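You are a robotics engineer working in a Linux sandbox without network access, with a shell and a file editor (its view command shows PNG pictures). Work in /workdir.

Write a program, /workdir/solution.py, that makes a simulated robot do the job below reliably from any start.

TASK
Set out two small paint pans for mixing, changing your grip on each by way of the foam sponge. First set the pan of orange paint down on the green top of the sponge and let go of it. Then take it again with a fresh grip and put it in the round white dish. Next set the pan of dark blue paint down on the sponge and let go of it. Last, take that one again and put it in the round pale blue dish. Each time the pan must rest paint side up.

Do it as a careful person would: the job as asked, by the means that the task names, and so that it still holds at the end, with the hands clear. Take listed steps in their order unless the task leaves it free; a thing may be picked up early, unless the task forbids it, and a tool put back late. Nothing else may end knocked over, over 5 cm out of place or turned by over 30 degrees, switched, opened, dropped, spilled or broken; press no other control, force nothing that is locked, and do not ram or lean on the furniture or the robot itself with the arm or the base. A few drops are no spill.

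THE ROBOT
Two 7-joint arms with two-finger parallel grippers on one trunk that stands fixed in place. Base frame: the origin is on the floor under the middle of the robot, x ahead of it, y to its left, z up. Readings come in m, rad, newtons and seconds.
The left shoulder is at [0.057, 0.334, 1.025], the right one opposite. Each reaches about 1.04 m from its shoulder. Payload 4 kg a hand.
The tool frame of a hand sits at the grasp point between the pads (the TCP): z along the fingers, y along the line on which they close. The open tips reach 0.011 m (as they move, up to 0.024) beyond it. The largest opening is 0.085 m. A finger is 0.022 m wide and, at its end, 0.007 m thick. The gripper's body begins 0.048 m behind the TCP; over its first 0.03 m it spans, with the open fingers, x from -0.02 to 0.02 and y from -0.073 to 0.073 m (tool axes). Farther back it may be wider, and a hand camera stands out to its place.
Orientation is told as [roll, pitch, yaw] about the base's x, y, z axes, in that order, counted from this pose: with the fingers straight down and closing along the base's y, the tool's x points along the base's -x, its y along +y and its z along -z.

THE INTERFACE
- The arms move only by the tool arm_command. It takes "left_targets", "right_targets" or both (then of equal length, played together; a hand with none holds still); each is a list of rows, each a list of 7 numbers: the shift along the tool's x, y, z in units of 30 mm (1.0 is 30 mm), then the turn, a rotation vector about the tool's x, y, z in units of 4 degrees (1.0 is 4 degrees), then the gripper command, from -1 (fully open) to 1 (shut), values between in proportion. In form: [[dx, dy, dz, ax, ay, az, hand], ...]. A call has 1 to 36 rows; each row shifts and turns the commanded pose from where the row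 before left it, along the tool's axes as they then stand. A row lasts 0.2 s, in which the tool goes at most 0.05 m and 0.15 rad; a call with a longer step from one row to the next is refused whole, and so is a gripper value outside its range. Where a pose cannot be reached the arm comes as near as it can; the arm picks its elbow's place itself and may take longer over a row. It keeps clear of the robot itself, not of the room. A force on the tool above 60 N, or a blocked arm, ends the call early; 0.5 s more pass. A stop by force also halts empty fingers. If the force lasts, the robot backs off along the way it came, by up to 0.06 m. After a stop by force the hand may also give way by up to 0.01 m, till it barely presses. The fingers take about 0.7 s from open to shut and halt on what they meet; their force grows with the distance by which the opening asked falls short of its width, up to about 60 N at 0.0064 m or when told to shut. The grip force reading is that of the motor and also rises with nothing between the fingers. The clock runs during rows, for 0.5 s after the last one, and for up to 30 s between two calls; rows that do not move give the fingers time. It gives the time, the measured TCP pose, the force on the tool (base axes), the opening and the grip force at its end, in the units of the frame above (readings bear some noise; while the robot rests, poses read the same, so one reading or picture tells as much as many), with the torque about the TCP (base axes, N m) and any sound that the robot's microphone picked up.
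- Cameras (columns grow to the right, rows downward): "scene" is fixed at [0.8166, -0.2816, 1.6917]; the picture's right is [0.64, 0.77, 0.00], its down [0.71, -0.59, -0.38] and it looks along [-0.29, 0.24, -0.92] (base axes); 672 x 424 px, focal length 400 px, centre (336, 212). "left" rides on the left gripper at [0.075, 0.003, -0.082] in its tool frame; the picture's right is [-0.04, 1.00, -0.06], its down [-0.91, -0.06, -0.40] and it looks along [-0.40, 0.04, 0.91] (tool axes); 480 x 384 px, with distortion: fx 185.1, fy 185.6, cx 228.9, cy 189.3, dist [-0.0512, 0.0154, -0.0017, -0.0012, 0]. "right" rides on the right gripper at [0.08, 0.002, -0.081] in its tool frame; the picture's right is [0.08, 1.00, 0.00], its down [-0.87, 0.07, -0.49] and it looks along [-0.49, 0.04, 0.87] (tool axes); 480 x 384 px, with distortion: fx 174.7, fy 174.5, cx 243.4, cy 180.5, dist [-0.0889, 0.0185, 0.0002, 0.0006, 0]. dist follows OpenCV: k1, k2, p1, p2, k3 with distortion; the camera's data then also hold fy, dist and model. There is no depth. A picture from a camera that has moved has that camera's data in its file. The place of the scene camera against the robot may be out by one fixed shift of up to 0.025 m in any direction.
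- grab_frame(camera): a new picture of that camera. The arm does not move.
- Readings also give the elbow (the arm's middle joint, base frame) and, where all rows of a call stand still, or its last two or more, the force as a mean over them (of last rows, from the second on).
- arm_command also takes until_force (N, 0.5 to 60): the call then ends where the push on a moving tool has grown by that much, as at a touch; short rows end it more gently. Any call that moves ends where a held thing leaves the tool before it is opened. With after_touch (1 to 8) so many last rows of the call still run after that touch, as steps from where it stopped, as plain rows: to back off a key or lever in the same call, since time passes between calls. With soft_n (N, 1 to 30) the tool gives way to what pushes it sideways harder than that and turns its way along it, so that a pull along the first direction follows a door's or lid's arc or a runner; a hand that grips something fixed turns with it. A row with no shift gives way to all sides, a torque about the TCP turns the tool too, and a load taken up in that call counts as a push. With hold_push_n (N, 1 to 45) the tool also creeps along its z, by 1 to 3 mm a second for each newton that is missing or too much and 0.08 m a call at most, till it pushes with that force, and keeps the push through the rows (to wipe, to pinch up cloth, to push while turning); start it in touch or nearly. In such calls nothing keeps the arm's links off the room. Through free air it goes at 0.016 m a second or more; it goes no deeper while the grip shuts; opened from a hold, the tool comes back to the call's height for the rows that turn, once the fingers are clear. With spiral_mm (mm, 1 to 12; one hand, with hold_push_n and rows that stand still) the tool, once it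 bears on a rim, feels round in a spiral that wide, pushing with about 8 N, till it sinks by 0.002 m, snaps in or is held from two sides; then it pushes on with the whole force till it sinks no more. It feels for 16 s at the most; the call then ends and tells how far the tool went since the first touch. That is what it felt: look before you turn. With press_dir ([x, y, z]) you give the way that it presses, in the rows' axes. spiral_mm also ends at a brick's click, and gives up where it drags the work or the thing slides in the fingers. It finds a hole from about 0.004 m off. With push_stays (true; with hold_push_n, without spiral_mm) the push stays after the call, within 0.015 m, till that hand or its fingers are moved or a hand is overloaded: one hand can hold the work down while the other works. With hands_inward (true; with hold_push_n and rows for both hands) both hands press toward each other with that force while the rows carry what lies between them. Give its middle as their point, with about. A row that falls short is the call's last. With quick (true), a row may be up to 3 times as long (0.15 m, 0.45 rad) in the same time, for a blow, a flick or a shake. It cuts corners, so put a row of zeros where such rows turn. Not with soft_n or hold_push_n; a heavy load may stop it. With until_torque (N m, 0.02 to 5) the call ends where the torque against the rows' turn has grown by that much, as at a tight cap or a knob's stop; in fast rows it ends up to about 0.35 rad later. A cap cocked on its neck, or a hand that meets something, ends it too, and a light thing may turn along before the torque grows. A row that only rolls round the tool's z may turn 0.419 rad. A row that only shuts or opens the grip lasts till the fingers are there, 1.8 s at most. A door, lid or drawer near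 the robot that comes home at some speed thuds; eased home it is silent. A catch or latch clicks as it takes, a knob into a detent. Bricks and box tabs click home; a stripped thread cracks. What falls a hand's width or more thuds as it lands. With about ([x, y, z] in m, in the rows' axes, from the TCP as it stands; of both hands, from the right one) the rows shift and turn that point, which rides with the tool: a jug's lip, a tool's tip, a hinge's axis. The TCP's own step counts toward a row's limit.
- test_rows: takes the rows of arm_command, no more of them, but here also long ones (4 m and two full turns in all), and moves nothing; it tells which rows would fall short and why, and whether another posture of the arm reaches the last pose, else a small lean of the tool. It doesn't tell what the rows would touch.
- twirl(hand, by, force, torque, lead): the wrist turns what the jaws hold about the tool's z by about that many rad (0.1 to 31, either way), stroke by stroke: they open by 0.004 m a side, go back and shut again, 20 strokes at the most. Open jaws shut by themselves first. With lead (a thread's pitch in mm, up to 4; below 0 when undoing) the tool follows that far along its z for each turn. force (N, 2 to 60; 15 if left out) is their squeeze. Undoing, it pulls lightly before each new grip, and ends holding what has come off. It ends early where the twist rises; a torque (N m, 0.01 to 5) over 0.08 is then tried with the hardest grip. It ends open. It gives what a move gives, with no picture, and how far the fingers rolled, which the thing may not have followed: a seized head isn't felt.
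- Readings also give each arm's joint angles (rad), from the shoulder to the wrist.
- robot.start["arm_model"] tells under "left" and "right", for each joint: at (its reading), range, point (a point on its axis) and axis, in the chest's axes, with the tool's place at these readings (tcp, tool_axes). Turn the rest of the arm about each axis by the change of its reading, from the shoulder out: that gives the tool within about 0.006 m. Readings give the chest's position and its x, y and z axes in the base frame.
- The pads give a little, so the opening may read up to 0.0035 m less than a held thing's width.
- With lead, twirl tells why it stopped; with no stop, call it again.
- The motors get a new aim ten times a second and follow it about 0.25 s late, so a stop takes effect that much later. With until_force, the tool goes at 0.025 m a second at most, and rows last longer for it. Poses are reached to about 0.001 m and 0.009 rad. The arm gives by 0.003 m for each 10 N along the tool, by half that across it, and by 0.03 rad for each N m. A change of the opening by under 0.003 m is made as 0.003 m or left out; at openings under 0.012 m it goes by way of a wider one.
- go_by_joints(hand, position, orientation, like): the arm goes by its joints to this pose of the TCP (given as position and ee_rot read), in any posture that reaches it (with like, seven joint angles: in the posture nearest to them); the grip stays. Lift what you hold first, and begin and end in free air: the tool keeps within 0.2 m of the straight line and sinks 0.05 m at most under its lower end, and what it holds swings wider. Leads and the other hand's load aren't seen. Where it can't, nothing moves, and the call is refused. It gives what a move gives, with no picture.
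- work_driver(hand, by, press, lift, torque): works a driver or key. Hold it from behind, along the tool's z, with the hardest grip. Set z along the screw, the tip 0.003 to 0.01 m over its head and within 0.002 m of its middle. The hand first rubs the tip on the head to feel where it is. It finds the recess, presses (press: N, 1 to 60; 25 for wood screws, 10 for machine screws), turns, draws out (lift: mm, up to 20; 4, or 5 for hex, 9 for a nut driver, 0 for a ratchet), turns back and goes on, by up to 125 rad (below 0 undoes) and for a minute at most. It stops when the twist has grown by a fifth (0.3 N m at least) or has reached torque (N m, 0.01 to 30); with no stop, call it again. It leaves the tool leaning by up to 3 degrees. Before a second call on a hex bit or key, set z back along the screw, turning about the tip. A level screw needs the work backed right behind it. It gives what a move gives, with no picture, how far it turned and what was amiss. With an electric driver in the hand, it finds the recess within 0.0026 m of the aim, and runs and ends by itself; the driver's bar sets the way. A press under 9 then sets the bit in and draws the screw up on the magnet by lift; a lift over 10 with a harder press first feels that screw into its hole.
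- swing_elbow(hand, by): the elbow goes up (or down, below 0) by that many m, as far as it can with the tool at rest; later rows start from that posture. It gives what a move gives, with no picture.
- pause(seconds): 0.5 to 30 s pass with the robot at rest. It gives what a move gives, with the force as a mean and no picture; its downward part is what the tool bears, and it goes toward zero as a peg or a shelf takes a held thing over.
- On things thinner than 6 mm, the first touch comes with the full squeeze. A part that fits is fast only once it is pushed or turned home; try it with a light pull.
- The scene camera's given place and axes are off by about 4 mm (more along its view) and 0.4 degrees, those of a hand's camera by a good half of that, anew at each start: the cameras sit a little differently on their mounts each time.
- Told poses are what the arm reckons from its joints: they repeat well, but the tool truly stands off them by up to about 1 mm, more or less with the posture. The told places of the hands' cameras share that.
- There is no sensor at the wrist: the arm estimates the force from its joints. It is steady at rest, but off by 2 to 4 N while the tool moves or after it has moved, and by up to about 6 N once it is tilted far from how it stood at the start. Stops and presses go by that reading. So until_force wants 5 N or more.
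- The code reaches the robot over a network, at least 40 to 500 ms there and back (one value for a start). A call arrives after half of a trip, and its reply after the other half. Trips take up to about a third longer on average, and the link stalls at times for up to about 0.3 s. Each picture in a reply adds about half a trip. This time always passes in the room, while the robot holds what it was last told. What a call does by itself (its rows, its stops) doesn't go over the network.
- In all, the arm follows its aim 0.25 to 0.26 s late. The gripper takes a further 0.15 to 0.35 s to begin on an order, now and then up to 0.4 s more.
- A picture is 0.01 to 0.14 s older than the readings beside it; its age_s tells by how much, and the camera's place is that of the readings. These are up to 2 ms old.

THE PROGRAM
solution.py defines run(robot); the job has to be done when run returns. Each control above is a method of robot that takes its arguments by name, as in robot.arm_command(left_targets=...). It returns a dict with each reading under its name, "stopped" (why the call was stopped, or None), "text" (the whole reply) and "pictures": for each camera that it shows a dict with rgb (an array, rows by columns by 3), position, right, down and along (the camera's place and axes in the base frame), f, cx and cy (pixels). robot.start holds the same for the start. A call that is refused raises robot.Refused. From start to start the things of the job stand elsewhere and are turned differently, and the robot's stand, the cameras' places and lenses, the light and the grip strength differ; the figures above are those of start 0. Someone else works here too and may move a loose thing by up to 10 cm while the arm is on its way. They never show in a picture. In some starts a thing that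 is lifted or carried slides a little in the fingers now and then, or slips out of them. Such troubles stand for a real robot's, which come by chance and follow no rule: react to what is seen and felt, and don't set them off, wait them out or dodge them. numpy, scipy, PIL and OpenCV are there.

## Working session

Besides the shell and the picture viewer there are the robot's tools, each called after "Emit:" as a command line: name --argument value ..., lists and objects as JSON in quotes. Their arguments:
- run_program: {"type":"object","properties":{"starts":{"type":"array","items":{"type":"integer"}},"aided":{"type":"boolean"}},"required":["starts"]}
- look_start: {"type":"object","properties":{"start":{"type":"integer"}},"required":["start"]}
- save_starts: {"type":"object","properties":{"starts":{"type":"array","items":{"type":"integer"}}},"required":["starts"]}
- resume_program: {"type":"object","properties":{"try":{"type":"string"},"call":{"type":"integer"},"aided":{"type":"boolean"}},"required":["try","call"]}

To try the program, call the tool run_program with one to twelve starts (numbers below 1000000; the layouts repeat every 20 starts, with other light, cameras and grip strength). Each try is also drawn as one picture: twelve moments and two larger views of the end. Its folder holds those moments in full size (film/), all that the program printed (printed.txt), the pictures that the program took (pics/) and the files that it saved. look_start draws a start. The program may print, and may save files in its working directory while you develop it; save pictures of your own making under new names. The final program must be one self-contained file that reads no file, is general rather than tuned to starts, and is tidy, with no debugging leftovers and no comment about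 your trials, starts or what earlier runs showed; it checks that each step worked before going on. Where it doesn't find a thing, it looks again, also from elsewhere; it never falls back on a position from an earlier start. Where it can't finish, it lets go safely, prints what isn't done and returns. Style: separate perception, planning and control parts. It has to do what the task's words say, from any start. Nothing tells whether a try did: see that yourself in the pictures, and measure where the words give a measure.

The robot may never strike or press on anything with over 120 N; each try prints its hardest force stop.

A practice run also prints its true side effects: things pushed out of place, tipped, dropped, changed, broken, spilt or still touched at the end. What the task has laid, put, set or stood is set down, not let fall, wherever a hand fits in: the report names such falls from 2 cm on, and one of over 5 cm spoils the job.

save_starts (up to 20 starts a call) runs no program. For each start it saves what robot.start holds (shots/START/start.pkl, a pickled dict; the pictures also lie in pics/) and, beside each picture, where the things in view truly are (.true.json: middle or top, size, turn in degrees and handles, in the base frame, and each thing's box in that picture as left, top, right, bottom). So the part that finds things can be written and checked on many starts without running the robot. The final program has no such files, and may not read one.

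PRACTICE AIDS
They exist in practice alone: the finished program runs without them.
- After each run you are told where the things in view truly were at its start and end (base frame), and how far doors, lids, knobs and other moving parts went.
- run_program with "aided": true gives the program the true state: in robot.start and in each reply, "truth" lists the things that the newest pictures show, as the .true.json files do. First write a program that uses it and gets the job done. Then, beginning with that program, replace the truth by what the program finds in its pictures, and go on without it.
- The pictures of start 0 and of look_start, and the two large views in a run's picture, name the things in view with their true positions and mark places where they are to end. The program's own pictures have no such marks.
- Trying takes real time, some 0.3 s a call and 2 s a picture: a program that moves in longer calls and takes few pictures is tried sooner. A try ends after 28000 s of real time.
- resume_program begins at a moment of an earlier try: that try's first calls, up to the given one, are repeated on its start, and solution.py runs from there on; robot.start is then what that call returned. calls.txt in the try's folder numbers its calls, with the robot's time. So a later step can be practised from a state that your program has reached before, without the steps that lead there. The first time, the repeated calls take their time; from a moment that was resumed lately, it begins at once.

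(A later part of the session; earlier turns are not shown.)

```bash
cd /workdir && cat parts/b_perception.py | head -420
```

```text
# ----------------------------------------------------------------------------------------------
# Perception
# ----------------------------------------------------------------------------------------------

# For each paint: its hue, the tolerance of that (degrees), and the channel in which it is dark.
PAINTS = {"orange pan": (35, 18, 2), "blue pan": (242, 24, 1), "rose pan": (343, 24, 1)}
OUTLINE = ("x", "y", "yaw", "length", "width")
STRAY = 0.13  # how far from its last place a thing is looked for before the whole table is
CELL = 0.01   # the grid of the height map
SURE = 0.22   # the score from which a find counts as a pan with its paint side up


class View:
    """A picture with its camera. The parts hidden by the camera's own hand are masked out."""

    def __init__(self, picture, hand=None):
        self.rgb = np.asarray(picture["rgb"], np.float32)
        self.origin = np.array(picture["position"], float)
        self.axes = np.array([picture["right"], picture["down"], picture["along"]], float)
        self.focal = np.array([picture["f"], picture.get("fy", picture["f"])])
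        self.centre = np.array([picture["cx"], picture["cy"]])
        self.distortion = picture.get("dist", np.zeros(5))
        self.mask = np.ones(self.rgb.shape[:2], np.uint8)
        if hand is not None:
            self._mask_hand(*hand)

    def _mask_hand(self, tcp, axes, opening, holding):
        tip, half = tip_reach(opening), opening / 2
        boxes = [((-0.02, 0.02), (-0.075, 0.075), (-0.07, tip - 0.06))]
        for side in (-1, 1):
            for wide, thick, back in ((0.012, 0.010, -0.001), (0.014, 0.016, 0.018),
                                      (0.02, 0.036, 0.036)):
                boxes.append(((-wide, wide), (side * (half - 0.002), side * (half + thick)),
                              (tip - 0.065, tip - back)))
        if holding:
            boxes.append(((-0.022, 0.018), (-half, half), (tip - 0.015, tip + 0.004)))
        for box in boxes:
            corners = self.project(tcp + np.array(list(product(*box))) @ axes.T)
            cv2.fillConvexPoly(self.mask, cv2.convexHull(np.round(corners).astype(np.int32)), 0)

    def shifted(self, shift):
        view = copy(self)
        view.origin = self.origin + shift
        return view

    def project(self, points):
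        local = (points - self.origin) @ self.axes.T
        depth = np.maximum(local[..., 2], 1e-3)
        x, y = local[..., 0] / depth, local[..., 1] / depth
        k1, k2, p1, p2, k3 = self.distortion
        r2 = np.minimum(x * x + y * y, 5.0)
        xy, xx, yy = np.clip([x * y, x * x, y * y], -5.0, 5.0)
        radial = 1 + r2 * (k1 + r2 * (k2 + r2 * k3))
        bent = np.stack([x * radial + 2 * p1 * xy + p2 * (r2 + 2 * xx),
                         y * radial + 2 * p2 * xy + p1 * (r2 + 2 * yy)], -1)
        return np.clip(bent * self.focal + self.centre, -9000, 9000)

    def sample(self, points, image=None):
        """The image's values at a two-dimensional array of points, and which of them are seen."""
        pixels = self.project(points).astype(np.float32)
        values = cv2.remap(self.rgb if image is None else image, pixels, None, cv2.INTER_LINEAR,
                           borderMode=cv2.BORDER_REPLICATE)
        return values, cv2.remap(self.mask, pixels, None, cv2.INTER_NEAREST) > 0

    def pixel_size(self, face):
        return np.linalg.norm(self.origin - [face.x, face.y, face.z]) / self.focal[0]


def level_grid(area, z, step):
    x, y = np.meshgrid(np.arange(area[0], area[1], step), np.arange(area[2], area[3], step),
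                       indexing="ij")
    return np.stack([x, y, np.full_like(x, z)], -1)


def overlap(a, b):
    """The part that two areas share, or None if that is too small for a pan."""
    area = max(a[0], b[0]), min(a[1], b[1]), max(a[2], b[2]), min(a[3], b[3])
    return area if min(area[1] - area[0], area[3] - area[2]) > PAN_SIZE[1] else None


def paleness(rgb):
    return (rgb.min(-1) + 5) / (rgb.max(-1) + 5)


def whiteness(rgb):
    return rgb.min(-1)


def greenness(rgb):
    return np.maximum(rgb[..., 1] - np.maximum(rgb[..., 0], rgb[..., 2]), 0) / (rgb[..., 1] + 10)


def woodness(rgb):
    return (rgb[..., 0] - rgb[..., 2]) / (rgb.max(-1) + 10)


def peaks(score, least, spacing, most):
    """The cells of the highest local maxima of a score map."""
    cells = np.argwhere((score >= ndimage.maximum_filter(score, spacing)) & (score > least))
    return sorted(map(tuple, cells), key=lambda cell: -score[cell])[:most]


def pattern(view, grid):
    """The fine light and dark pattern that a view shows on a level grid; 0 where it is unseen."""
    rgb, seen = view.sample(grid)
    light = np.log(rgb.mean(-1) + 15)
    fine = cv2.GaussianBlur(light, (0, 0), 1) - cv2.GaussianBlur(light, (0, 0), 3)
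    return (np.tanh(fine / 0.08) * ndimage.minimum_filter(seen, 5)).astype(np.float32)


def find_camera_shift(view, others, table):
    """The shift of a camera that makes its picture of the table agree with those of the others."""
    step, margin = 0.003, 14
    inner = sum(pattern(other, level_grid(WORK_AREA, table, step)) for other in others)
    inner = inner[margin:-margin, margin:-margin]
    best, shift = -np.inf, np.zeros(3)
    for dz in np.arange(-0.036, 0.037, 0.006):
        seen = pattern(view, level_grid(WORK_AREA, table - dz, step))
        _, score, _, (column, row) = cv2.minMaxLoc(cv2.matchTemplate(seen, inner, cv2.TM_CCORR))
        if score > best:
            best, shift = score, np.array([(margin - row) * step, (margin - column) * step, dz])
    return shift


def find_front_edge(views, table):
    """The table's edge toward the robot, as (x at y = 0, slope)."""
    xs, ys = np.arange(0.38, 0.72, 0.004), np.arange(-0.5, 0.6, 0.01)
    best, edge = -np.inf, None
    for slope in np.arange(-0.25, 0.25, 0.008):
        grid = np.stack(np.broadcast_arrays(xs[:, None] + slope * ys, ys, table), -1)
        rise = 0
        for view in views:
            rgb, seen = view.sample(grid)
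            wood = woodness(rgb)
            rise = rise + (np.clip(wood[3:] - wood[:-3], -0.2, 0.2) * seen[3:] * seen[:-3]).sum(1)
        if rise.max() > best:
            best, edge = rise.max(), (xs[rise.argmax()] + 0.006, slope)
    return edge


def find_heights(views, table):
    """For each cell of the work area, the least height at which some view sees through to wood."""
    masks = []
    for view in views:
        wood = woodness(cv2.GaussianBlur(view.rgb, (0, 0), 1.0))
        values, seen = view.sample(level_grid(WORK_AREA, table, CELL), wood)
        usual = np.percentile(values[seen], 80) if seen.any() else 1.0
        masks.append(ndimage.minimum_filter(wood > 0.78 * max(usual, 0.65), 3).astype(np.float32))
    heights = np.full(level_grid(WORK_AREA, table, CELL).shape[:2], TALLEST)
    for height in np.arange(0, TALLEST, CELL)[::-1]:
        grid = level_grid(WORK_AREA, table + height, CELL)
        for view, mask in zip(views, masks):
            wood, seen = view.sample(grid, mask)
            heights[(wood > 0.5) & seen] = height
    return heights


def find_edges(view, image, face, reach):
    """Near each point of a face's outline: where the image falls most steeply going outward.

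    Returns those places, which of them are in view, and which are in view and clear edges.
    """
    points, normals = face.outline()
    pixel = view.pixel_size(face)
    offsets = np.arange(-round(4 * reach / pixel) - 4, round(4 * reach / pixel) + 5) * pixel / 4
    values, seen = view.sample(points[:, None] + offsets[:, None] * normals[:, None], image)
    fall = -ndimage.gaussian_filter1d(values, 2.0, axis=1, order=1, mode="nearest")
    best = np.argmax(fall * (1 - 0.5 * (offsets / offsets[-1]) ** 2), axis=1)
    sizes, seen = fall[np.arange(len(best)), best], seen.all(1)
    clear = seen & (sizes > 0.15 * np.percentile(sizes[seen], 75)) if seen.any() else seen
    return points + offsets[best, None] * normals, seen, clear


def robust_step(misses, start):
    """Values near start that bring most of the misses (pixels) to 0, and the misses that remain."""
    first = misses(start)
    slopes = np.array([(misses(start + step) - first) / 1e-4 for step in 1e-4 * np.eye(len(start))])
    weighted = slopes
    for scale in (3.0, 2.0, 1.4, 1.0, 0.7, 0.7, 0.7, 0.7):
        change = -np.linalg.solve(weighted @ slopes.T + 25 * np.eye(len(start)), weighted @ first)
        rest = first + change @ slopes
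        weighted = slopes / (1 + (rest / scale) ** 2)
    return start + change, rest


def fit_face(views, feature, face, free, reach, skirt=0.0):
    """Fits the named fields of a face to the edges that the feature has in the views.

    The skirt is the height of a wall of the face's own colour, which shows on its near sides.
    Returns the face, the share of its seen outline that lies on an edge, and the share seen.
    """
    images = [feature(view.rgb).astype(np.float32) for view in views]
    origins = np.array([[view.origin] for view in views])
    pixels = np.array([[view.pixel_size(face)] for view in views])
    for span in (reach, reach * 0.6, reach * 0.4):
        edges, seen, clear = map(np.array, zip(*[find_edges(view, image, face, span)
                                                 for view, image in zip(views, images)]))
        if clear.sum() < 10:
            return face, 0.0, 0.0
        rays = (edges - origins) / (edges - origins)[..., 2:]
        drops = skirt * ((rays * face.outline()[1]).sum(-1) > 0)
        start = np.array([getattr(face, name) for name in free])

        def misses(values):
            trial = replace(face, **dict(zip(free, values)))
            points, normals = trial.outline()
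            hits = origins + rays * (trial.z - drops - origins[..., 2])[..., None]
            return (((hits - points) * normals).sum(-1) / pixels)[clear]

        values, rest = robust_step(misses, start)
        face = replace(face, **dict(zip(free, values.tolist())))
    close = np.abs(rest) < np.maximum(0.8, 0.0012 / pixels * clear)[clear]
    return face, float(close.sum() / seen.sum()), float(seen.mean(1).max())


@lru_cache
def pan_stencils(step, size):
    """For twelve yaws: the weights that average a pan's paint and each of its four rims."""
    dx, dy = np.mgrid[-size:size + 1, -size:size + 1] * step
    length, width = PAN_SIZE[0] / 2, PAN_SIZE[1] / 2

    def patch(*bands):
        cover = np.prod([np.clip((half - np.abs(u)) / step + 0.5, 0, 1) for u, half in bands], 0)
        return cover / cover.sum()

    stencils = []
    for yaw in np.arange(12) * np.pi / 12:
        along, across = dx * np.cos(yaw) + dy * np.sin(yaw), dy * np.cos(yaw) - dx * np.sin(yaw)
        sides = [(sign * along - length, across, width) for sign in (-1, 1)]
        sides += [(sign * across - width, along, length) for sign in (-1, 1)]
        stencils.append([patch((along, length - 0.005), (across, width - 0.0045))]
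                        + [patch((u + 0.0005, 0.001), (v, span - 0.003)) for u, v, span in sides])
    return np.array(stencils, np.float32)


def match_pans(white, step):
    """For each cell: the contrast of a dark rectangle in a light rim there, and its best yaw."""
    thickened, contrasts = ndimage.maximum_filter(white, 3), []
    for inner, *outer in pan_stencils(step, 13):
        rims = np.array([cv2.filter2D(thickened, -1, stencil) for stencil in outer])
        rims = (rims - cv2.filter2D(white, -1, inner)) / (rims + 60)
        contrasts.append(np.maximum(rims, 0).prod(0) ** 0.25)
    return np.max(contrasts, 0), np.argmax(contrasts, 0) * np.pi / len(contrasts)


def has_rim(view, pan, channel):
    """Whether a strong colour shows inside a pan's outline, and a white rim on all four sides."""
    points, normals = pan.outline()
    paint = np.median(view.sample((points + 2 * points.mean(0))[None] / 3)[0][0], 0)
    offsets = np.linspace(-0.0025, 0.0015, 9)[:, None]
    across = view.sample(points[:, None] + offsets * normals[:, None])[0]
    rim = across[np.arange(len(points)), across[..., channel].argmax(1)]
    sides = np.median(rim.reshape(4, -1, 3), 1)
    paler = (paleness(sides) - paleness(paint)) / (1.001 - paleness(paint))
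    return (paleness(paint) < 0.55 and paler.min() > min(0.22, 0.0004 / view.pixel_size(pan))
            and sides.max(1).min() > 0.55 * paint.max())


def spot_pans(view, name, area, z, on_white=False):
    """The places in a view that look like the named pan, paint side up, as (score, face).

    Unless the pan is expected on white, a pale ground lowers the score: paint on paper or on a
    palette looks much like a pan from afar.
    """
    step = 0.0015
    hue, tolerance, channel = PAINTS[name]
    grid = level_grid(area, z, step)
    rgb, seen = view.sample(grid)
    hsv = cv2.cvtColor(cv2.GaussianBlur(rgb / 255, (0, 0), 1.5), cv2.COLOR_RGB2HSV)
    coloured = (np.abs(wrap(hsv[..., 0] - hue, 360)) < tolerance) & (hsv[..., 1] > 0.22) & seen
    contrasts, yaws = match_pans(np.ascontiguousarray(rgb[..., channel]), step)
    found = []
    for cell in peaks(contrasts * coloured, 0.15, 7, 60):
        paint = Face(*grid[cell], yaws[cell], *(np.array(PAN_SIZE[:2]) - 2 * PAN_RIM))
        paint, on_edge, share = fit_face([view], lambda image: -image[..., channel], paint,
                                         OUTLINE, 0.004)
        pan = replace(paint, length=paint.length + 2 * PAN_RIM, width=paint.width + 2 * PAN_RIM)
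        if (on_edge > 0.8 and share > 0.6 and fits(pan, PAN_SIZE, 0.3)
                and pan.length > 1.2 * pan.width and has_rim(view, pan, channel)):
            near = level_grid(pan.area(0.04), z, 0.002)
            ground = view.sample(near)[0][np.abs(pan.outside(near) - 0.014) < 0.007]
            plain = 1 if on_white else np.mean(paleness(ground) < 0.75)
            found.append((contrasts[cell] * on_edge * (0.25 + 0.75 * plain ** 3), pan))
    return [(score, pan) for score, pan in found
            if not any(other > score and pan.gap(rival) < 0.01 for other, rival in found)]


def fits(face, size, tolerance):
    return max(abs(face.length / size[0] - 1), abs(face.width / size[1] - 1)) < tolerance


def patches(mask, area, z, step):
    """The connected parts of a mask on a level grid, as (share filled, enclosing rectangle)."""
    labels = ndimage.label(ndimage.binary_fill_holes(mask))[0]
    for label, window in enumerate(ndimage.find_objects(labels), 1):
        cells = np.argwhere(labels[window] == label) + [part.start for part in window]
        (row, column), (a, b), degrees = cv2.minAreaRect(cells.astype(np.float32))
        yield len(cells) / (a * b + 1), Face(
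            area[0] + row * step, area[2] + column * step, z, np.radians(degrees + 90 * (b > a)),
            max(a, b) * step, min(a, b) * step)


def stands_out(view, face):
    """How much whiter the whitest part of a face is than all that lies around it."""
    grid = level_grid(face.area(0.035), face.z, 0.001)
    rgb, beside = view.sample(grid)[0], face.outside(grid)
    inside = rgb[beside < 0]
    top = inside[whiteness(inside) >= np.percentile(whiteness(inside), 85)].mean(0)
    around = np.percentile(whiteness(rgb[np.abs(beside - 0.007) < 0.003]), 88)
    return (paleness(top) > 0.65) * (1 - (around + 20) / (whiteness(top) + 20))


def spot_tipped_pans(view, area, z):
    """The white rectangles of about a pan's size in a view, as (score, face)."""
    def plausible(face):
        return 0.015 < face.length < 0.045 and 0.007 < face.width < 0.034

    step = 0.001
    rgb, seen = view.sample(level_grid(area, z, step))
    ground = ndimage.grey_opening(cv2.GaussianBlur(whiteness(rgb), (0, 0), 2), 35)
    lighter = (whiteness(rgb) + 20) / (ground + 20) * seen
    fitted = [fit_face([view], whiteness, face, OUTLINE, 0.004) for ratio in (1.15, 1.6, 2.5, 4)
              for _, face in patches(lighter > ratio, area, z, step) if plausible(face)]
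    return [(on_edge * stands_out(view, face), face) for face, on_edge, share in fitted
            if on_edge > 0.7 and share > 0.7 and plausible(face)]


def size_up_pan(view, face, level):
    """A tipped pan's top as seen from straight above, put at the height that goes with its size."""
    def at_height(length, width, height):
        scale = (view.origin[2] - level - height) / (view.origin[2] - face.z)
        x, y = view.origin[:2] + scale * (face.xy - view.origin[:2])
        top = Face(x, y, level + height, face.yaw, scale * face.length, scale * face.width)
        return abs(top.length - length) + abs(top.width - width), top

    length, width, height = PAN_SIZE
    return min(at_height(length, width, height), at_height(length, height, width),
               at_height(width, height, length), key=lambda option: option[0])[1]


def paint_share(view, pan, side=None):
    """How much paint a view shows on a tipped pan's top, or on its wall toward a heading."""
    along, across = np.mgrid[-0.3:0.3:9j, -0.3:0.3:9j][..., None]
    points = [pan.x, pan.y, pan.z] + along * pan.length * direction(pan.yaw)
    if side is None:
        points += across * pan.width * direction(pan.yaw + np.pi / 2)
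    else:
        points += pan.width / 2 * direction(side) + (across - 0.5) * [0, 0, PAN_SIZE[1]]
    return float(np.clip(1.5 - 2 * paleness(view.sample(points)[0]), 0, 1).mean())


def spot_sponges(view, area, z):
    """The green patches of the sponge's size in a view."""
    step = 0.002
    rgb, seen = view.sample(level_grid(area, z, step))
    green = (greenness(cv2.GaussianBlur(rgb, (0, 0), 1)) > 0.1) & seen
    return [face for filled, face in patches(ndimage.binary_opening(green, iterations=2), area, z,
                                             step) if filled > 0.7 and fits(face, SPONGE_SIZE, 0.3)]


def triangulate(sightings):
    """Where the lines from the views to their faces meet, and by how much they miss that point."""
    across = []
    for view, face in sightings:
        ray = np.array([face.x, face.y, face.z]) - view.origin
        across.append((np.eye(3) - np.outer(ray, ray) / (ray @ ray), view.origin))
    point = np.linalg.lstsq(sum(m for m, _ in across), sum(m @ o for m, o in across), rcond=None)[0]
    return point, max(np.linalg.norm(m @ (point - o)) for m, o in across)


def find_sponge(views, z):
    """The sponge's top where two views agree on it, given a guess at its height; else None."""
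    return next(filter(None, (match_sponge(views, z + dz) for dz in (0, 0.07, -0.07, 0.13))), None)


def match_sponge(views, z):
    spotted = [[(view, face) for face in spot_sponges(view, WORK_AREA, z)] for view in views]
    best, sponge = 0.02, None
    for first, second in combinations(spotted, 2):
        for sightings in product(first, second):
            (x, y, top), miss = triangulate(sightings)
            scales = [(view.origin[2] - top) / (view.origin[2] - z) for view, _ in sightings]
            a, b = [Face(x, y, top, face.yaw, face.length * scale, face.width * scale)
                    for (_, face), scale in zip(sightings, scales)]
            miss += 0.02 * abs(wrap(a.yaw - b.yaw, np.pi)) + 0.5 * abs(a.length - b.length)
            if miss < best and fits(a, SPONGE_SIZE, 0.22) and fits(b, SPONGE_SIZE, 0.22):
                best, sponge = miss, a
    return sponge


def sponge_height(sponge):
    return sponge.length * SPONGE_SIZE[2] / SPONGE_SIZE[0]


def dish_feature(rgb):
    return np.sqrt(rgb[..., 2] + 10)


def spot_dishes(view, area, z):
    """The pale discs of a dish's size in a view, as (score, face)."""
    step = 0.002
    grid = level_grid(area, z, step)
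    rgb, seen = view.sample(grid)
    light = cv2.GaussianBlur(dish_feature(rgb), (0, 0), 1.0)
    slopes = np.gradient(light)
    weight = ndimage.minimum_filter(seen, 5) / (np.hypot(*slopes) + 0.3)
    offsets = np.mgrid[-30:31, -30:31] * step
    distance = np.hypot(*offsets) + 1e-9
    diameters, scores = DISH_SIZE[0] * np.linspace(0.85, 1.15, 7), []
    for diameter in diameters:
        ring = np.exp(-((distance - diameter / 2) / step) ** 2)
        scores.append(sum(cv2.filter2D((slope * weight).astype(np.float32), -1,
                                       -offset / distance * ring / ring.sum())
                          for slope, offset in zip(slopes, offsets)))
    best, found = np.max(scores, 0), []
    for cell in peaks(best, 0.25, 21, 5):
        diameter = diameters[np.argmax([score[cell] for score in scores])]
        face = Face(*grid[cell], 0.0, diameter, diameter, True)
        face, on_edge, share = fit_face([view], dish_feature, face, ("x", "y", "length"), 0.005)
        inside = rgb[(face.outside(grid) < -0.004) & seen]
```

```bash
cd /workdir && sed -n 420,600p parts/b_perception.py; cat parts/d_control.py
```

```text
        inside = rgb[(face.outside(grid) < -0.004) & seen]
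        if on_edge > 0.7 and share > 0.4 and fits(face, DISH_SIZE, 0.17) and len(inside):
            bright = inside.max(-1) > 0.55 * np.percentile(inside.max(-1), 90)
            if np.mean(bright & (paleness(inside) > 0.5)) > 0.75:
                found.append((on_edge * share, face))
    return found


def blueness(view, dish):
    """How blue a dish looks in a view; nan where nothing pale shows at its place."""
    grid = level_grid(dish.area(0.05), dish.z, 0.002)
    rgb, seen = view.sample(grid)
    inside = dish.outside(grid) < -0.004
    pale = inside & seen & (paleness(rgb) > 0.5) & (rgb.max(-1) > 70)
    if pale.sum() < 0.6 * inside.sum():
        return np.nan
    return float(np.median(np.log(rgb[pale, 2] / rgb[pale, 0])))


def find_dishes(views, z):
    """The two dishes by name, where several views agree on them; else nothing."""
    spotted = agree([find for view in views for find in spot_dishes(view, WORK_AREA, z)], 0.03)
    dishes = [face for score, face in spotted[:2] if score > 1.1]
    if len(dishes) < 2:
        return {}
    bluer = np.nansum([blueness(view, dishes[1]) - blueness(view, dishes[0]) for view in views])
    return dict(zip(DISHES, dishes if bluer > 0 else dishes[::-1])) if abs(bluer) > 0.04 else {}


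def agree(found, distance):
    """Merges the finds of several views that lie together. Gives (score, face), the best first."""
    groups = []
    for score, face in sorted(found, key=lambda find: -find[0]):
        group = next((group for group in groups if group[1].gap(face) < distance), None)
        if group is None:
            groups.append([score, face])
        else:
            group[0] += score
    return sorted(map(tuple, groups), key=lambda group: -group[0])


class Layout:
    """What has been found so far: the table, the things of the job, and how high others stand."""

    def __init__(self, table):
        self.table = table
        self.table_felt = False
        self.edge = None
        self.scene_shift = np.zeros(3)
        self.things = {}
        self.upright = {}  # for each pan found: whether it surely lies paint side up
        self.heights = None
        self.disproved = []

    def set_table(self, height):
        """Corrects all heights to that of the table, as found by touch."""
        for name, face in self.things.items():
            self.things[name] = replace(face, z=face.z + height - self.table)
        self.table, self.table_felt = height, True

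    def inland(self, points):
        """How far points lie behind the table's front edge."""
        return points[..., 0] - self.edge[0] - self.edge[1] * points[..., 1]

    def support(self, xy):
        """The name of what lies under a place."""
        return next((name for name in SUPPORTS
                     if name in self.things and self.things[name].outside(xy) < 0), "table")

    def level(self, support):
        """The height at which a pan rests on a support."""
        if support == "sponge":
            return self.things[support].z
        return self.table + DISH_FLOOR * (support != "table")

    def survey(self, hand_views, scene_views, earlier_views=()):
        """Searches the whole work area. Returns the names of the things found."""
        sponge = find_sponge(hand_views, self.table + SPONGE_SIZE[2])
        if self.edge is None:
            if sponge is None:
                return set()
            sponge = fit_face(hand_views, greenness, sponge, ("z",) + OUTLINE, 0.008,
                              SPONGE_GREEN_LAYER)[0]
            self.table = sponge.z - sponge_height(sponge)
            self.scene_shift = find_camera_shift(scene_views[0], hand_views, self.table)
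        views = hand_views + [view.shifted(self.scene_shift) for view in scene_views]
        self.edge = self.edge or find_front_edge(views, self.table)
        found = find_dishes(views, self.table + DISH_SIZE[2])
        if sponge is not None:
            found["sponge"] = replace(sponge, z=self.table + sponge_height(sponge))
        self.things.update(found)
        pans = [name for name in PAINTS if self._find_pan(views, name, WORK_AREA)]
        pans += [name for name, _ in STEPS if name not in pans
                 and (self._find_pan(views, name, WORK_AREA, tipped=True)
                      or self._find_pan(views, name, WORK_AREA, least=SURE / 2))]
        self.heights = self._other_heights(views + list(earlier_views))
        return set(found) | set(pans)

    def track(self, view, name):
        """Looks for a thing, right side up, around its last place. Returns whether it was seen."""
        if name in PAINTS:
            return self._find_pan([view], name, self.things[name].area(STRAY + 0.02))
        face = self._track_sponge(view) if name == "sponge" else self._track_dish(view, name)
        self.things[name] = face or self.things[name]
        return face is not None

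    def track_tipped(self, view, name):
        """Measures a tipped pan in a view from straight above. Returns whether it was seen."""
        if not self._find_pan([view], name, self.things[name].area(0.07), tipped=True):
            return False
        pan = self.things[name]
        self.things[name] = size_up_pan(view, pan, self.level(self.support(pan.xy)))
        return True

    def disprove(self, name):
        """Notes that a close look has not shown a pan as and where it seemed to be."""
        self.disproved.append((name, self.upright[name], self.things[name]))

    def _other_heights(self, views):
        """The height map of all that stands on the table, without the things of the job."""
        cells = level_grid(WORK_AREA, self.table, CELL)
        heights = find_heights(views, self.table) * (self.inland(cells) > 0.03)
        for face in self.things.values():
            heights[face.outside(cells) < np.where(heights < 0.08, 0.035, 0.018)] = 0
        return heights

    def _trust(self, view, name, pan, tipped):
        """How much a find counts, given how close the view is and what is known already."""
        others = [self.things[other] for other in self.upright if other != name]
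        if self.inland(pan.xy) < -0.01 or any(pan.gap(other) < 0.016 for other in others):
            return 0.0
        if view.pixel_size(pan) < 0.0015:
            return 1.5
        return 0.25 ** sum(pan.gap(place) < 0.025 for other, upright, place in self.disproved
                           if other == name and not (upright and tipped))

    def _find_pan(self, views, name, area, tipped=False, least=SURE):
        """Takes the best find of a pan in an area, whatever it lies on. Returns if there is one."""
        finds = []
        for support in ["table"] + [other for other in SUPPORTS if other in self.things]:
            region = area if support == "table" else overlap(area, self.things[support].area(0.06))
            z = self.level(support) + PAN_SIZE[2]
            for view in views if region else ():
                spotted = (spot_tipped_pans(view, region, z) if tipped
                           else spot_pans(view, name, region, z, on_white=support in DISHES))
                finds += [(score * self._trust(view, name, pan, tipped), support, pan)
                          for score, pan in spotted if self.support(pan.xy) == support]

        def rating(find):
            score, support, pan = find
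            gap = pan.gap(self.things[name]) if name in self.things else np.inf
            return score * (1 + np.exp(-gap / 0.06)) * (1 if support == "table" else 1.3)

        finds = [find for find in finds if find[0] > least]
        if finds:
            score, _, self.things[name] = max(finds, key=rating)
            self.upright[name] = score > SURE and not tipped
        return bool(finds)

    def _track_sponge(self, view):
        last = self.things["sponge"]
        spotted = spot_sponges(view, last.area(STRAY + 0.06), last.z)
        for guess in sorted(spotted, key=last.gap) + [last]:
            guess = replace(last, x=guess.x, y=guess.y, yaw=guess.yaw)
            guess = fit_face([view], greenness, guess, OUTLINE[:3], 0.012, SPONGE_GREEN_LAYER)[0]
            face, on_edge, share = fit_face([view], greenness, guess, OUTLINE, 0.006,
                                            SPONGE_GREEN_LAYER)
            grid = level_grid(face.area(0.06), face.z, 0.003)
            rgb, seen = view.sample(grid)
            inside = rgb[seen & (face.outside(grid) < -0.003)]
            if (on_edge > 0.6 and share > 0.35 and fits(face, (last.length, last.width), 0.15)
                    and np.mean(greenness(inside) > 0.1) > 0.5):
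                return face if share > 0.9 else guess
        return None

    def _track_dish(self, view, name):
        last = self.things[name]
        other = self.things[DISHES[name == DISHES[0]]]
        spotted = [face for _, face in spot_dishes(view, last.area(STRAY + 0.06), last.z)
                   if face.gap(last) < STRAY and face.gap(other) > 0.05]
        return min(spotted, key=last.gap, default=None)


# ----------------------------------------------------------------------------------------------
# Control
# ----------------------------------------------------------------------------------------------

FAST, CARRY, SLOW, FEEL = 0.035, 0.02, 0.012, 0.0013  # distances per row
TURN_PER_ROW = 0.13
MAX_ROWS = 36
TOUCH_FORCE = 6.0


class Arms:
    """Moves the hands through poses, works their fingers and takes pictures."""

    def __init__(self, robot):
        self.robot, self.readings = robot, robot.start
        self.openings = dict.fromkeys(HANDS, MAX_OPENING)
        self.shoulders, self.headings = {}, {}
        for hand in HANDS:
            model = robot.start["arm_model"][hand]
            self.shoulders[hand] = np.add(model["point"][1], robot.start["chest position"])
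            # Headings are counted so that going to 0 unwinds the last joint.
            self.headings[hand] = model["at"][6] * np.sign(model["axis"][6][2])

    def frame(self, hand):
        turn = Rotation.from_euler("xyz", self.readings[f"{hand}_ee_rot"]).as_matrix()
        return np.array(self.readings[f"{hand}_position"]), turn @ np.diag([-1.0, 1.0, -1.0])

    def pose(self, hand):
        tcp, axes = self.frame(hand)
        last = self.headings[hand]
        heading = last + wrap(np.arctan2(axes[0, 1], -axes[1, 1]) - last)
        lean = np.arctan2(axes[2, 0], -axes[2, 2])
        return np.r_[tcp - tool_frame([0, 0, 0, heading, lean])[0], heading, lean]

    def width(self, hand):
        return self.readings[f"{hand}_gripper_width"]

    def holding(self, hand):
        return (self.readings[f"{hand}_grip_force"] > 6
                and self.width(hand) > self.openings[hand] + 0.0005)

    def view(self, camera, picture):
        if camera not in HANDS:
            return View(picture)
        return View(picture, (*self.frame(camera), self.width(camera), self.holding(camera)))

    def look(self, camera):
        return self.view(camera, self.robot.grab_frame(camera=camera)["pictures"][camera])

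    def _steps(self, hand, way, speed):
        steps = [self.pose(hand)]
        for pose in way:
            change = pose - steps[-1]
            count = max(np.linalg.norm(change[:3]) / speed,
                        np.linalg.norm(change[3:]) / TURN_PER_ROW)
            steps.extend(np.linspace(steps[-1], pose, int(np.ceil(count - 1e-6)) + 1)[1:])
        return steps[1:] or steps

    def _row(self, hand, shift=(0, 0, 0), turn=(0, 0, 0)):
        fingers = 1 - 2 * self.openings[hand] / MAX_OPENING
        return np.r_[np.divide(shift, 0.03), np.degrees(turn) / 4, fingers].tolist()

    def _rows(self, hand, steps):
        tcp, axes = self.frame(hand)
        rows = []
        for next_tcp, next_axes in map(tool_frame, steps):
            rows.append(self._row(hand, axes.T @ (next_tcp - tcp),
                                  Rotation.from_matrix(axes.T @ next_axes).as_rotvec()))
            tcp, axes = next_tcp, next_axes
        return rows

    def _play(self, ways, speed, **options):
        """Takes each hand through its poses. Returns why the robot stopped early, or None."""
        steps = {hand: self._steps(hand, way, speed) for hand, way in ways.items()}
        count = max(map(len, steps.values()))
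        for first in range(0, count, MAX_ROWS):
            parts = {hand: (own + own[-1:] * count)[first:min(first + MAX_ROWS, count)]
                     for hand, own in steps.items()}
            rows = {f"{hand}_targets": self._rows(hand, part) for hand, part in parts.items()}
            self.readings = self.robot.arm_command(**rows, **options)
            for hand, part in parts.items():
                passed = np.array(part)[:, 3]
                self.headings[hand] = (passed.min() + passed.max()) / 2
                self.headings[hand] = self.pose(hand)[3]
            if self.readings["stopped"]:
                return self.readings["stopped"]
            for hand, part in parts.items():
                if np.any(np.abs(self.pose(hand) - part[-1]) > [0.01, 0.01, 0.01, 0.08, 0.08]):
                    raise Hitch(f"the {hand} hand fell short of its pose")
        return None

    def move(self, ways, speed):
        stopped = self._play(ways, speed)
        if stopped:
            raise Hitch(stopped)

    def lower(self, hand, pose):
        """Goes slowly to a pose. Returns whether the hand met something on the way."""
        return self._play({hand: [pose]}, FEEL, until_force=TOUCH_FORCE) is not None

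    def touch_down(self, hand, pose):
        """Goes down toward a pose till it bears on something hard, twice at the same height."""
        height = np.inf
        for _ in range(6):
            if not self.lower(hand, pose):
                break
            if height - self.pose(hand)[2] < 0.0015:
                return
            height = self.pose(hand)[2]
        raise Hitch("no firm ground was felt")

    def tip_height(self, hand):
        pose = self.pose(hand)
        return pose[2] + (TIP - tip_reach(self.width(hand))) * np.cos(pose[4])

    def set_opening(self, hand, opening):
        self.openings[hand] = opening
        self.readings = self.robot.arm_command(**{f"{hand}_targets": [self._row(hand)]})

    def grasp(self, hand, span):
        """Shuts the fingers gently on a thing of about that span. Returns whether they hold it."""
        for squeeze in (0.0035, 0.0065, 0.0095):
            self.set_opening(hand, max(span - squeeze, 0.003))
            if self.holding(hand):
                return self.width(hand) < span + 0.005
        return False
```

```bash
cd /workdir && cat parts/c_planning.py
```

```text
# ----------------------------------------------------------------------------------------------
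# Planning
# ----------------------------------------------------------------------------------------------

HOVER = 0.10        # height of the tips over a pan for the first close look
GRIP_LEVEL = 0.0015  # height of the tips over the pan's foot
SPARE = 0.022       # how much wider than the pan the fingers open, where there is room
LEAST_SPARE = 0.012
WRIST = 0.31        # distance of the wrist behind the TCP
UPPER_ARM, FOREARM = 0.421, 0.314
REACH = 0.718       # distance of the wrist from the shoulder with the elbow still well bent
MAX_ROLL = 2.5      # how far the last joint turns the camera from the outward direction
HEADINGS = np.radians(np.arange(-150, 151, 15))
LEANS = np.radians([0, 8, 15, 22, 30, 38, 45])
TURNING_LEANS = np.radians([-32, -25, -15, -5, 5, 15, 25, 35, 45, 53, 60])
LOOKING_LEANS = np.radians([15, 22])
CAMERA = np.array([0.078, 0.0, -0.082])  # about where a hand's camera sits in its tool frame
BARRED = 1e6        # the cost of what must not be done

# Balls that enclose the hand, its camera and the wrist: centres in the tool frame, and radii.
BODY_BALLS = np.array([
    [0, 0.05, -0.065, 0.022], [0.058, 0.03, -0.152, 0.02], [0.08, 0, -0.102, 0.026],
    [0, -0.05, -0.065, 0.022], [0.058, -0.03, -0.152, 0.02], [-0.035, 0, -0.1, 0.027],
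    [0, 0, -0.11, 0.043], [0, 0, -0.16, 0.045], [0, 0, -0.21, 0.047], [0, 0, -0.26, 0.05],
    [0, 0, -0.31, 0.06]])
HAND_BALLS = np.r_[BODY_BALLS, [
    [0, 0.02, 0.01, 0.016], [0, 0.03, -0.012, 0.016], [0, 0.042, -0.04, 0.02],
    [0, -0.02, 0.01, 0.016], [0, -0.03, -0.012, 0.016], [0, -0.042, -0.04, 0.02]]]

# Points on a finger's outside: across the pad, outward from the pad, and back from the tip.
FINGER_POINTS = np.array([[across * wide, out, back] for across in (-1, 0, 1) for wide, out, back
                          in ((0.011, 0.0, 0.0), (0.011, 0.008, 0.0), (0.013, 0.015, 0.02),
                              (0.019, 0.032, 0.038))])

# Poses of the left hand, with heights over the table. Those of the right are their mirror images.
PARK = (0.50, 0.44, 0.28, 0.0, 0.26)
LOOKOUTS = ((0.62, 0.26, 0.28, 0.0, 0.26), (0.50, 0.17, 0.28, 0.0, 0.2),
            (0.62, 0.42, 0.28, -0.8, 0.3))


def station(hand, pose, table):
    side = 1 if hand == "left" else -1
    return raised(np.multiply(pose, [1, side, 1, side, 1]), table)


def shortfall(value, wanted, unit):
    """A cost that grows as a value falls below what is wanted."""
    return (np.maximum(wanted - value, 0) / unit) ** 2


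def spare_for(room):
    """How much wider than the pan the fingers open, given the room left at the usual opening."""
    return np.clip(SPARE + 2 * (room - 0.005), LEAST_SPARE, SPARE)


def pose_table(point, headings, leans):
    """The poses at a point for all leans (first index) and headings (second index)."""
    return np.stack(np.broadcast_arrays(*point, headings, np.reshape(leans, (-1, 1))), -1)


def wrist_angles(wrist, axes):
    """For wrist places counted from the shoulder, with the elbow up: how safely the wrist is bent
    its usual way (the arm flips over near 0), and how far the last joint is turned."""
    reach = np.linalg.norm(wrist, axis=-1, keepdims=True)
    out = wrist / reach
    side = direction(np.arctan2(out[..., 1], out[..., 0]) + np.pi / 2)
    cos = np.clip((reach ** 2 + FOREARM ** 2 - UPPER_ARM ** 2) / (2 * reach * FOREARM), -1, 1)
    hinge = np.cross(cos * out + np.sqrt(1 - cos ** 2) * np.cross(side, out), axes[..., 2])
    bend = (np.linalg.norm(hinge, axis=-1) + (hinge * side).sum(-1)) / 2
    return bend, np.arctan2((hinge * axes[..., 0]).sum(-1), -(hinge * axes[..., 1]).sum(-1))


@dataclass(frozen=True)
class Grip:
    """How a pan is taken (endwise: by its two ends), and the heading meant for setting it down."""
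    hand: str
    endwise: bool
    heading: float
    lean: float
    spare: float
    end_heading: float

    def span(self, pan):
        return pan.length if self.endwise else pan.width

    def pose(self, pan):
        heading = self.heading + wrap(pan.yaw + self.endwise * np.pi / 2 - self.heading, np.pi)
        return np.array([pan.x, pan.y, pan.z - PAN_SIZE[2] + GRIP_LEVEL, heading, self.lean])


class Planner:
    """Chooses grips and routes that are within reach and keep clear of what is on the table."""

    def __init__(self, layout, shoulders):
        self.layout, self.shoulders = layout, shoulders
        self.carry_height = layout.level("sponge") + 0.011
        heights = layout.heights * (layout.heights > 0.025)
        solid = np.arange(0, TALLEST + 0.12, CELL) < heights[..., None]
        self.distances = np.ones(solid.shape)
        if solid.any():
            self.distances = ndimage.distance_transform_edt(~solid, CELL)

    def _clearance(self, tcp, axes):
        """The gap between the hand and the tall things on the table."""
        balls = tcp[..., None, :] + HAND_BALLS[:, :3] @ np.swapaxes(axes, -1, -2)
        cells = (balls - [WORK_AREA[0], WORK_AREA[2], self.layout.table]) / CELL
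        return (ndimage.map_coordinates(self.distances, np.moveaxis(cells, -1, 0), order=1,
                                        mode="nearest") - HAND_BALLS[:, 3]).min(-1)

    def _cost(self, hand, poses):
        """How awkward poses are for the arm, and how near they bring it to other things."""
        tcp, axes = tool_frame(poses)
        wrist = tcp - WRIST * axes[..., 2] - self.shoulders[hand]
        reach, gap = np.linalg.norm(wrist, axis=-1), self._clearance(tcp, axes)
        bend, roll = wrist_angles(wrist, axes)
        winding = poses[..., 3] - np.arctan2(wrist[..., 1], wrist[..., 0])
        roll = np.abs(winding + wrap(roll - winding))
        return (BARRED * ((reach > REACH) | (roll > MAX_ROLL) | (bend < 0.15))
                + 0.3 * roll ** 2 + shortfall(REACH - reach, 0.04, 0.03)
                + shortfall(bend, 0.4, 0.15) + shortfall(gap, 0.04, 0.01))

    def _site_cost(self, hand, poses):
        """The cost of coming down to poses and lifting a pan from them."""
        lifted = raised(poses, self.carry_height - poses[..., 2])
        way = np.stack([poses, lifted, drawn_back(poses, HOVER / 2), drawn_back(poses, HOVER)])
        return self._cost(hand, way).max(0)

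    def _room(self, name, poses, openings):
        """The gap that the open hand leaves to the low things around a pan."""
        tcp, axes = tool_frame(poses)
        across, out, back = FINGER_POINTS.T
        fingers = [np.stack(np.broadcast_arrays(across, side * (openings[:, None] / 2 + out),
                                                TIP - back), -1) for side in (-1, 1)]
        local = np.concatenate(fingers + [np.tile(BODY_BALLS[:, :3], (len(openings), 1, 1))], 1)
        radii = np.r_[np.zeros(2 * len(FINGER_POINTS)), BODY_BALLS[:, 3]]
        points = tcp[..., None, :] + local @ np.swapaxes(axes, -1, -2)
        room = np.ones(poses.shape[:-1])
        for other, face in self.layout.things.items():
            if other != name:
                beside, above = face.outside(points), points[..., 2] - face.z
                within = (face.outside(poses)[..., None] < 0) & (other in SUPPORTS)
                beside = np.where(within, above / 2 - beside if other in DISHES else 1, beside)
                room = np.minimum(room, (np.maximum(beside, above) - radii).min(-1))
        return room

    def _resting_point(self, support):
        return (*self.layout.things[support].xy, self.layout.level(support) + GRIP_LEVEL)

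    def _starts(self, name, pan, leans):
        """The poses for taking a pan from each side, their headings, kinds and room."""
        headings, endwise = wrap(pan.yaw + np.arange(4) * np.pi / 2), np.arange(4) % 2 == 1
        level = self.layout.level(self.layout.support(pan.xy))
        poses = pose_table((pan.x, pan.y, level + GRIP_LEVEL), headings, leans)
        room = self._room(name, poses, np.where(endwise, pan.length, pan.width) + SPARE)
        return poses, headings, endwise, room

    def _grips(self, name, pan, goal, former):
        """The grips that can bring a pan to a goal, as (cost, grip), the best first."""
        starts, headings, endwise, room = self._starts(name, pan, LEANS)
        ends = pose_table(self._resting_point(goal), HEADINGS, LEANS)
        options = []
        for hand in HANDS:
            taking = self._site_cost(hand, starts) + shortfall(room, 0.008, 0.003)
            taking += ((starts[..., 4] - 0.05) / 0.21) ** 2
            taking += endwise * (1.0 if goal in DISHES else 0.2)
            if former is not None and former.hand == hand:
                taking += 6.0 * (endwise == former.endwise)
            costs = (taking[:, :, None] + self._site_cost(hand, ends)[:, None, :]
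                     + 0.2 * np.abs(HEADINGS - headings[:, None]))
            for side, end in np.argwhere(costs.min(0) < BARRED):
                lean = costs[:, side, end].argmin()
                grip = Grip(hand, endwise[side], headings[side], LEANS[lean],
                            spare_for(room[lean, side]), HEADINGS[end])
                options.append((costs[lean, side, end], grip))
        return sorted(options, key=lambda option: option[0])

    def grip(self, name, goal, former=None, then=None):
        """The best grip or None: unlike the former, and leaving the pan well placed to go on."""
        pan = self.layout.things[name]

        def total(option):
            cost, grip = option
            if then is None:
                return cost
            x, y, z = self._resting_point(goal)
            placed = replace(pan, x=x, y=y, z=z - GRIP_LEVEL + PAN_SIZE[2],
                             yaw=grip.end_heading + grip.endwise * np.pi / 2)
            return cost + min((c for c, _ in self._grips(name, placed, then, grip)), default=1e3)

        return min(self._grips(name, pan, goal, former)[:60], key=total, default=(0, None))[1]

    def landing(self, grip, goal):
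        """The pose in which the held pan rests in the middle of the goal."""
        poses = pose_table(self._resting_point(goal), HEADINGS, grip.lean)[0]
        costs = self._site_cost(grip.hand, poses) + 3 * np.abs(HEADINGS - grip.end_heading)
        if costs.min() >= BARRED:
            raise Hitch(f"the {goal} is out of reach with this grip")
        return poses[costs.argmin()]

    def viewpoint(self, xy, hand):
        """A hand, if possible the given one, and its pose with the camera right over a place."""
        poses = np.concatenate(pose_table((0, 0, self.layout.table + HOVER), HEADINGS,
                                          LOOKING_LEANS))
        tcp, axes = tool_frame(poses)
        poses[:, :2] = xy - (tcp + axes @ CAMERA)[:, :2]
        costs = np.array([self._cost(other, poses) + 5 * (other != hand) for other in HANDS])
        costs += BARRED * (self._clearance(*tool_frame(poses)) < 0.01)
        if costs.min() >= BARRED:
            raise Hitch("no camera gets safely over the place")
        other, pose = np.unravel_index(costs.argmin(), costs.shape)
        return HANDS[other], poses[pose]

    def _turning_places(self, name, hand):
        """Places and headings on the bare table, and the costs of leaning both ways there."""
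        layout, pan = self.layout, self.layout.things[name]
        cells = level_grid(WORK_AREA, layout.table + GRIP_LEVEL, CELL)
        bare = (layout.heights == 0) & (layout.inland(cells) > 0.03)
        for other, face in layout.things.items():
            bare &= (other == name) | (face.outside(cells) > 0)
        space = ndimage.distance_transform_edt(bare, CELL)[::3, ::3].ravel()
        cells = cells[::3, ::3].reshape(-1, 3)
        costs = shortfall(space, 0.05, 0.01) + np.linalg.norm(cells[:, :2] - pan.xy, axis=1) / 0.05
        best = np.argsort(costs)[:60]
        poses = np.array([pose_table(cell, HEADINGS, TURNING_LEANS[::5]) for cell in cells[best]])
        room = self._room(name, poses, np.full(len(HEADINGS), pan.length + SPARE))
        leaning = self._site_cost(hand, poses) + shortfall(room, 0.015, 0.004)
        return np.concatenate(poses[:, 0, :, :4]), (costs[best, None] + leaning.max(1)).ravel()

    def turn(self, name, risers, slack):
        """How to give a tipped pan a quarter turn: the grip, and the first and the last pose.

        The pan is taken by its ends, and turns with the hand's lean. A side that faces one of the
        headings in risers is to come up, and the turn may fall short by slack. Where that cannot
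        be done, the pan is only moved to where it can.
        """
        starts, headings, endwise, room = self._starts(name, self.layout.things[name],
                                                       TURNING_LEANS)
        options = []
        for hand in HANDS:
            places, placing = self._turning_places(name, hand)
            taking = self._site_cost(hand, starts) + shortfall(room, 0.008, 0.003)
            for (lean, side), sense in product(np.ndindex(room.shape), (-1, 0, 1)):
                start, heading = starts[lean, side].copy(), headings[side]
                costs = taking[lean, side] + placing + np.abs(places[:, 3] - heading)
                end = np.r_[places[costs.argmin()],
                            np.clip(start[4] + sense * np.pi / 2, *TURNING_LEANS[[0, -1]])]
                if sense == 0:
                    extra = 15 + (start[4] / 0.3) ** 2 + 5 * (not endwise[side])
                    end[3] -= np.sign(end[3]) * np.pi / 2 * (not endwise[side])
                elif endwise[side] and any(sense * np.cos(heading - riser) > 0 for riser in risers):
                    extra = 15 * shortfall(abs(end[4] - start[4]), np.pi / 2, slack)
                    start[:3] += 0.003 * sense * direction(heading)
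                else:
                    continue
                grip = Grip(hand, endwise[side], heading, start[4], spare_for(room[lean, side]),
                            end[3])
                options.append((costs.min() + extra, grip, start, end))
        cost, *plan = min(options, key=lambda option: option[0])
        if cost >= BARRED:
            raise Failure(f"the {name} lies tipped where no hand reaches it")
        return plan

    def route(self, hand, start, end, loaded):
        """Poses that lead from start to end. A pan is kept low, and over the bare table."""
        sideways = direction(np.arctan2(*(end - start)[1::-1]) + np.pi / 2)[:2]
        routes = []
        for part, aside, up, turn in product((0.5, 0.25, 0.0), np.arange(-5, 6) * 0.03,
                                             (0.0, 0.05, 0.12, 0.2), np.arange(-2, 3) * 0.7):
            detour, share = np.r_[aside * sideways, up, turn, 0.0], part * (end - start)
            routes.append([start, start + share + detour, end - share + detour, end])
        routes = np.array(routes)
        legs = np.diff(routes, axis=1)
        poses = routes[:, :-1, None] + legs[:, :, None] * np.linspace(0.1, 1, 10)[:, None]
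        costs = 1 + self._cost(hand, poses)
        if loaded:
            costs += np.maximum(poses[..., 2] - self.carry_height, 0) / 0.004
            costs += np.minimum(shortfall(self.layout.inland(poses), 0.08, 0.022), 20)
            costs += sum(self.layout.things[dish].outside(poses) < 0.015 for dish in DISHES)
        lengths = np.linalg.norm(legs * [1, 1, 1, 0.08, 0.08], axis=-1)
        return routes[(costs.mean(-1) * lengths).sum(-1).argmin(), 1:]
```

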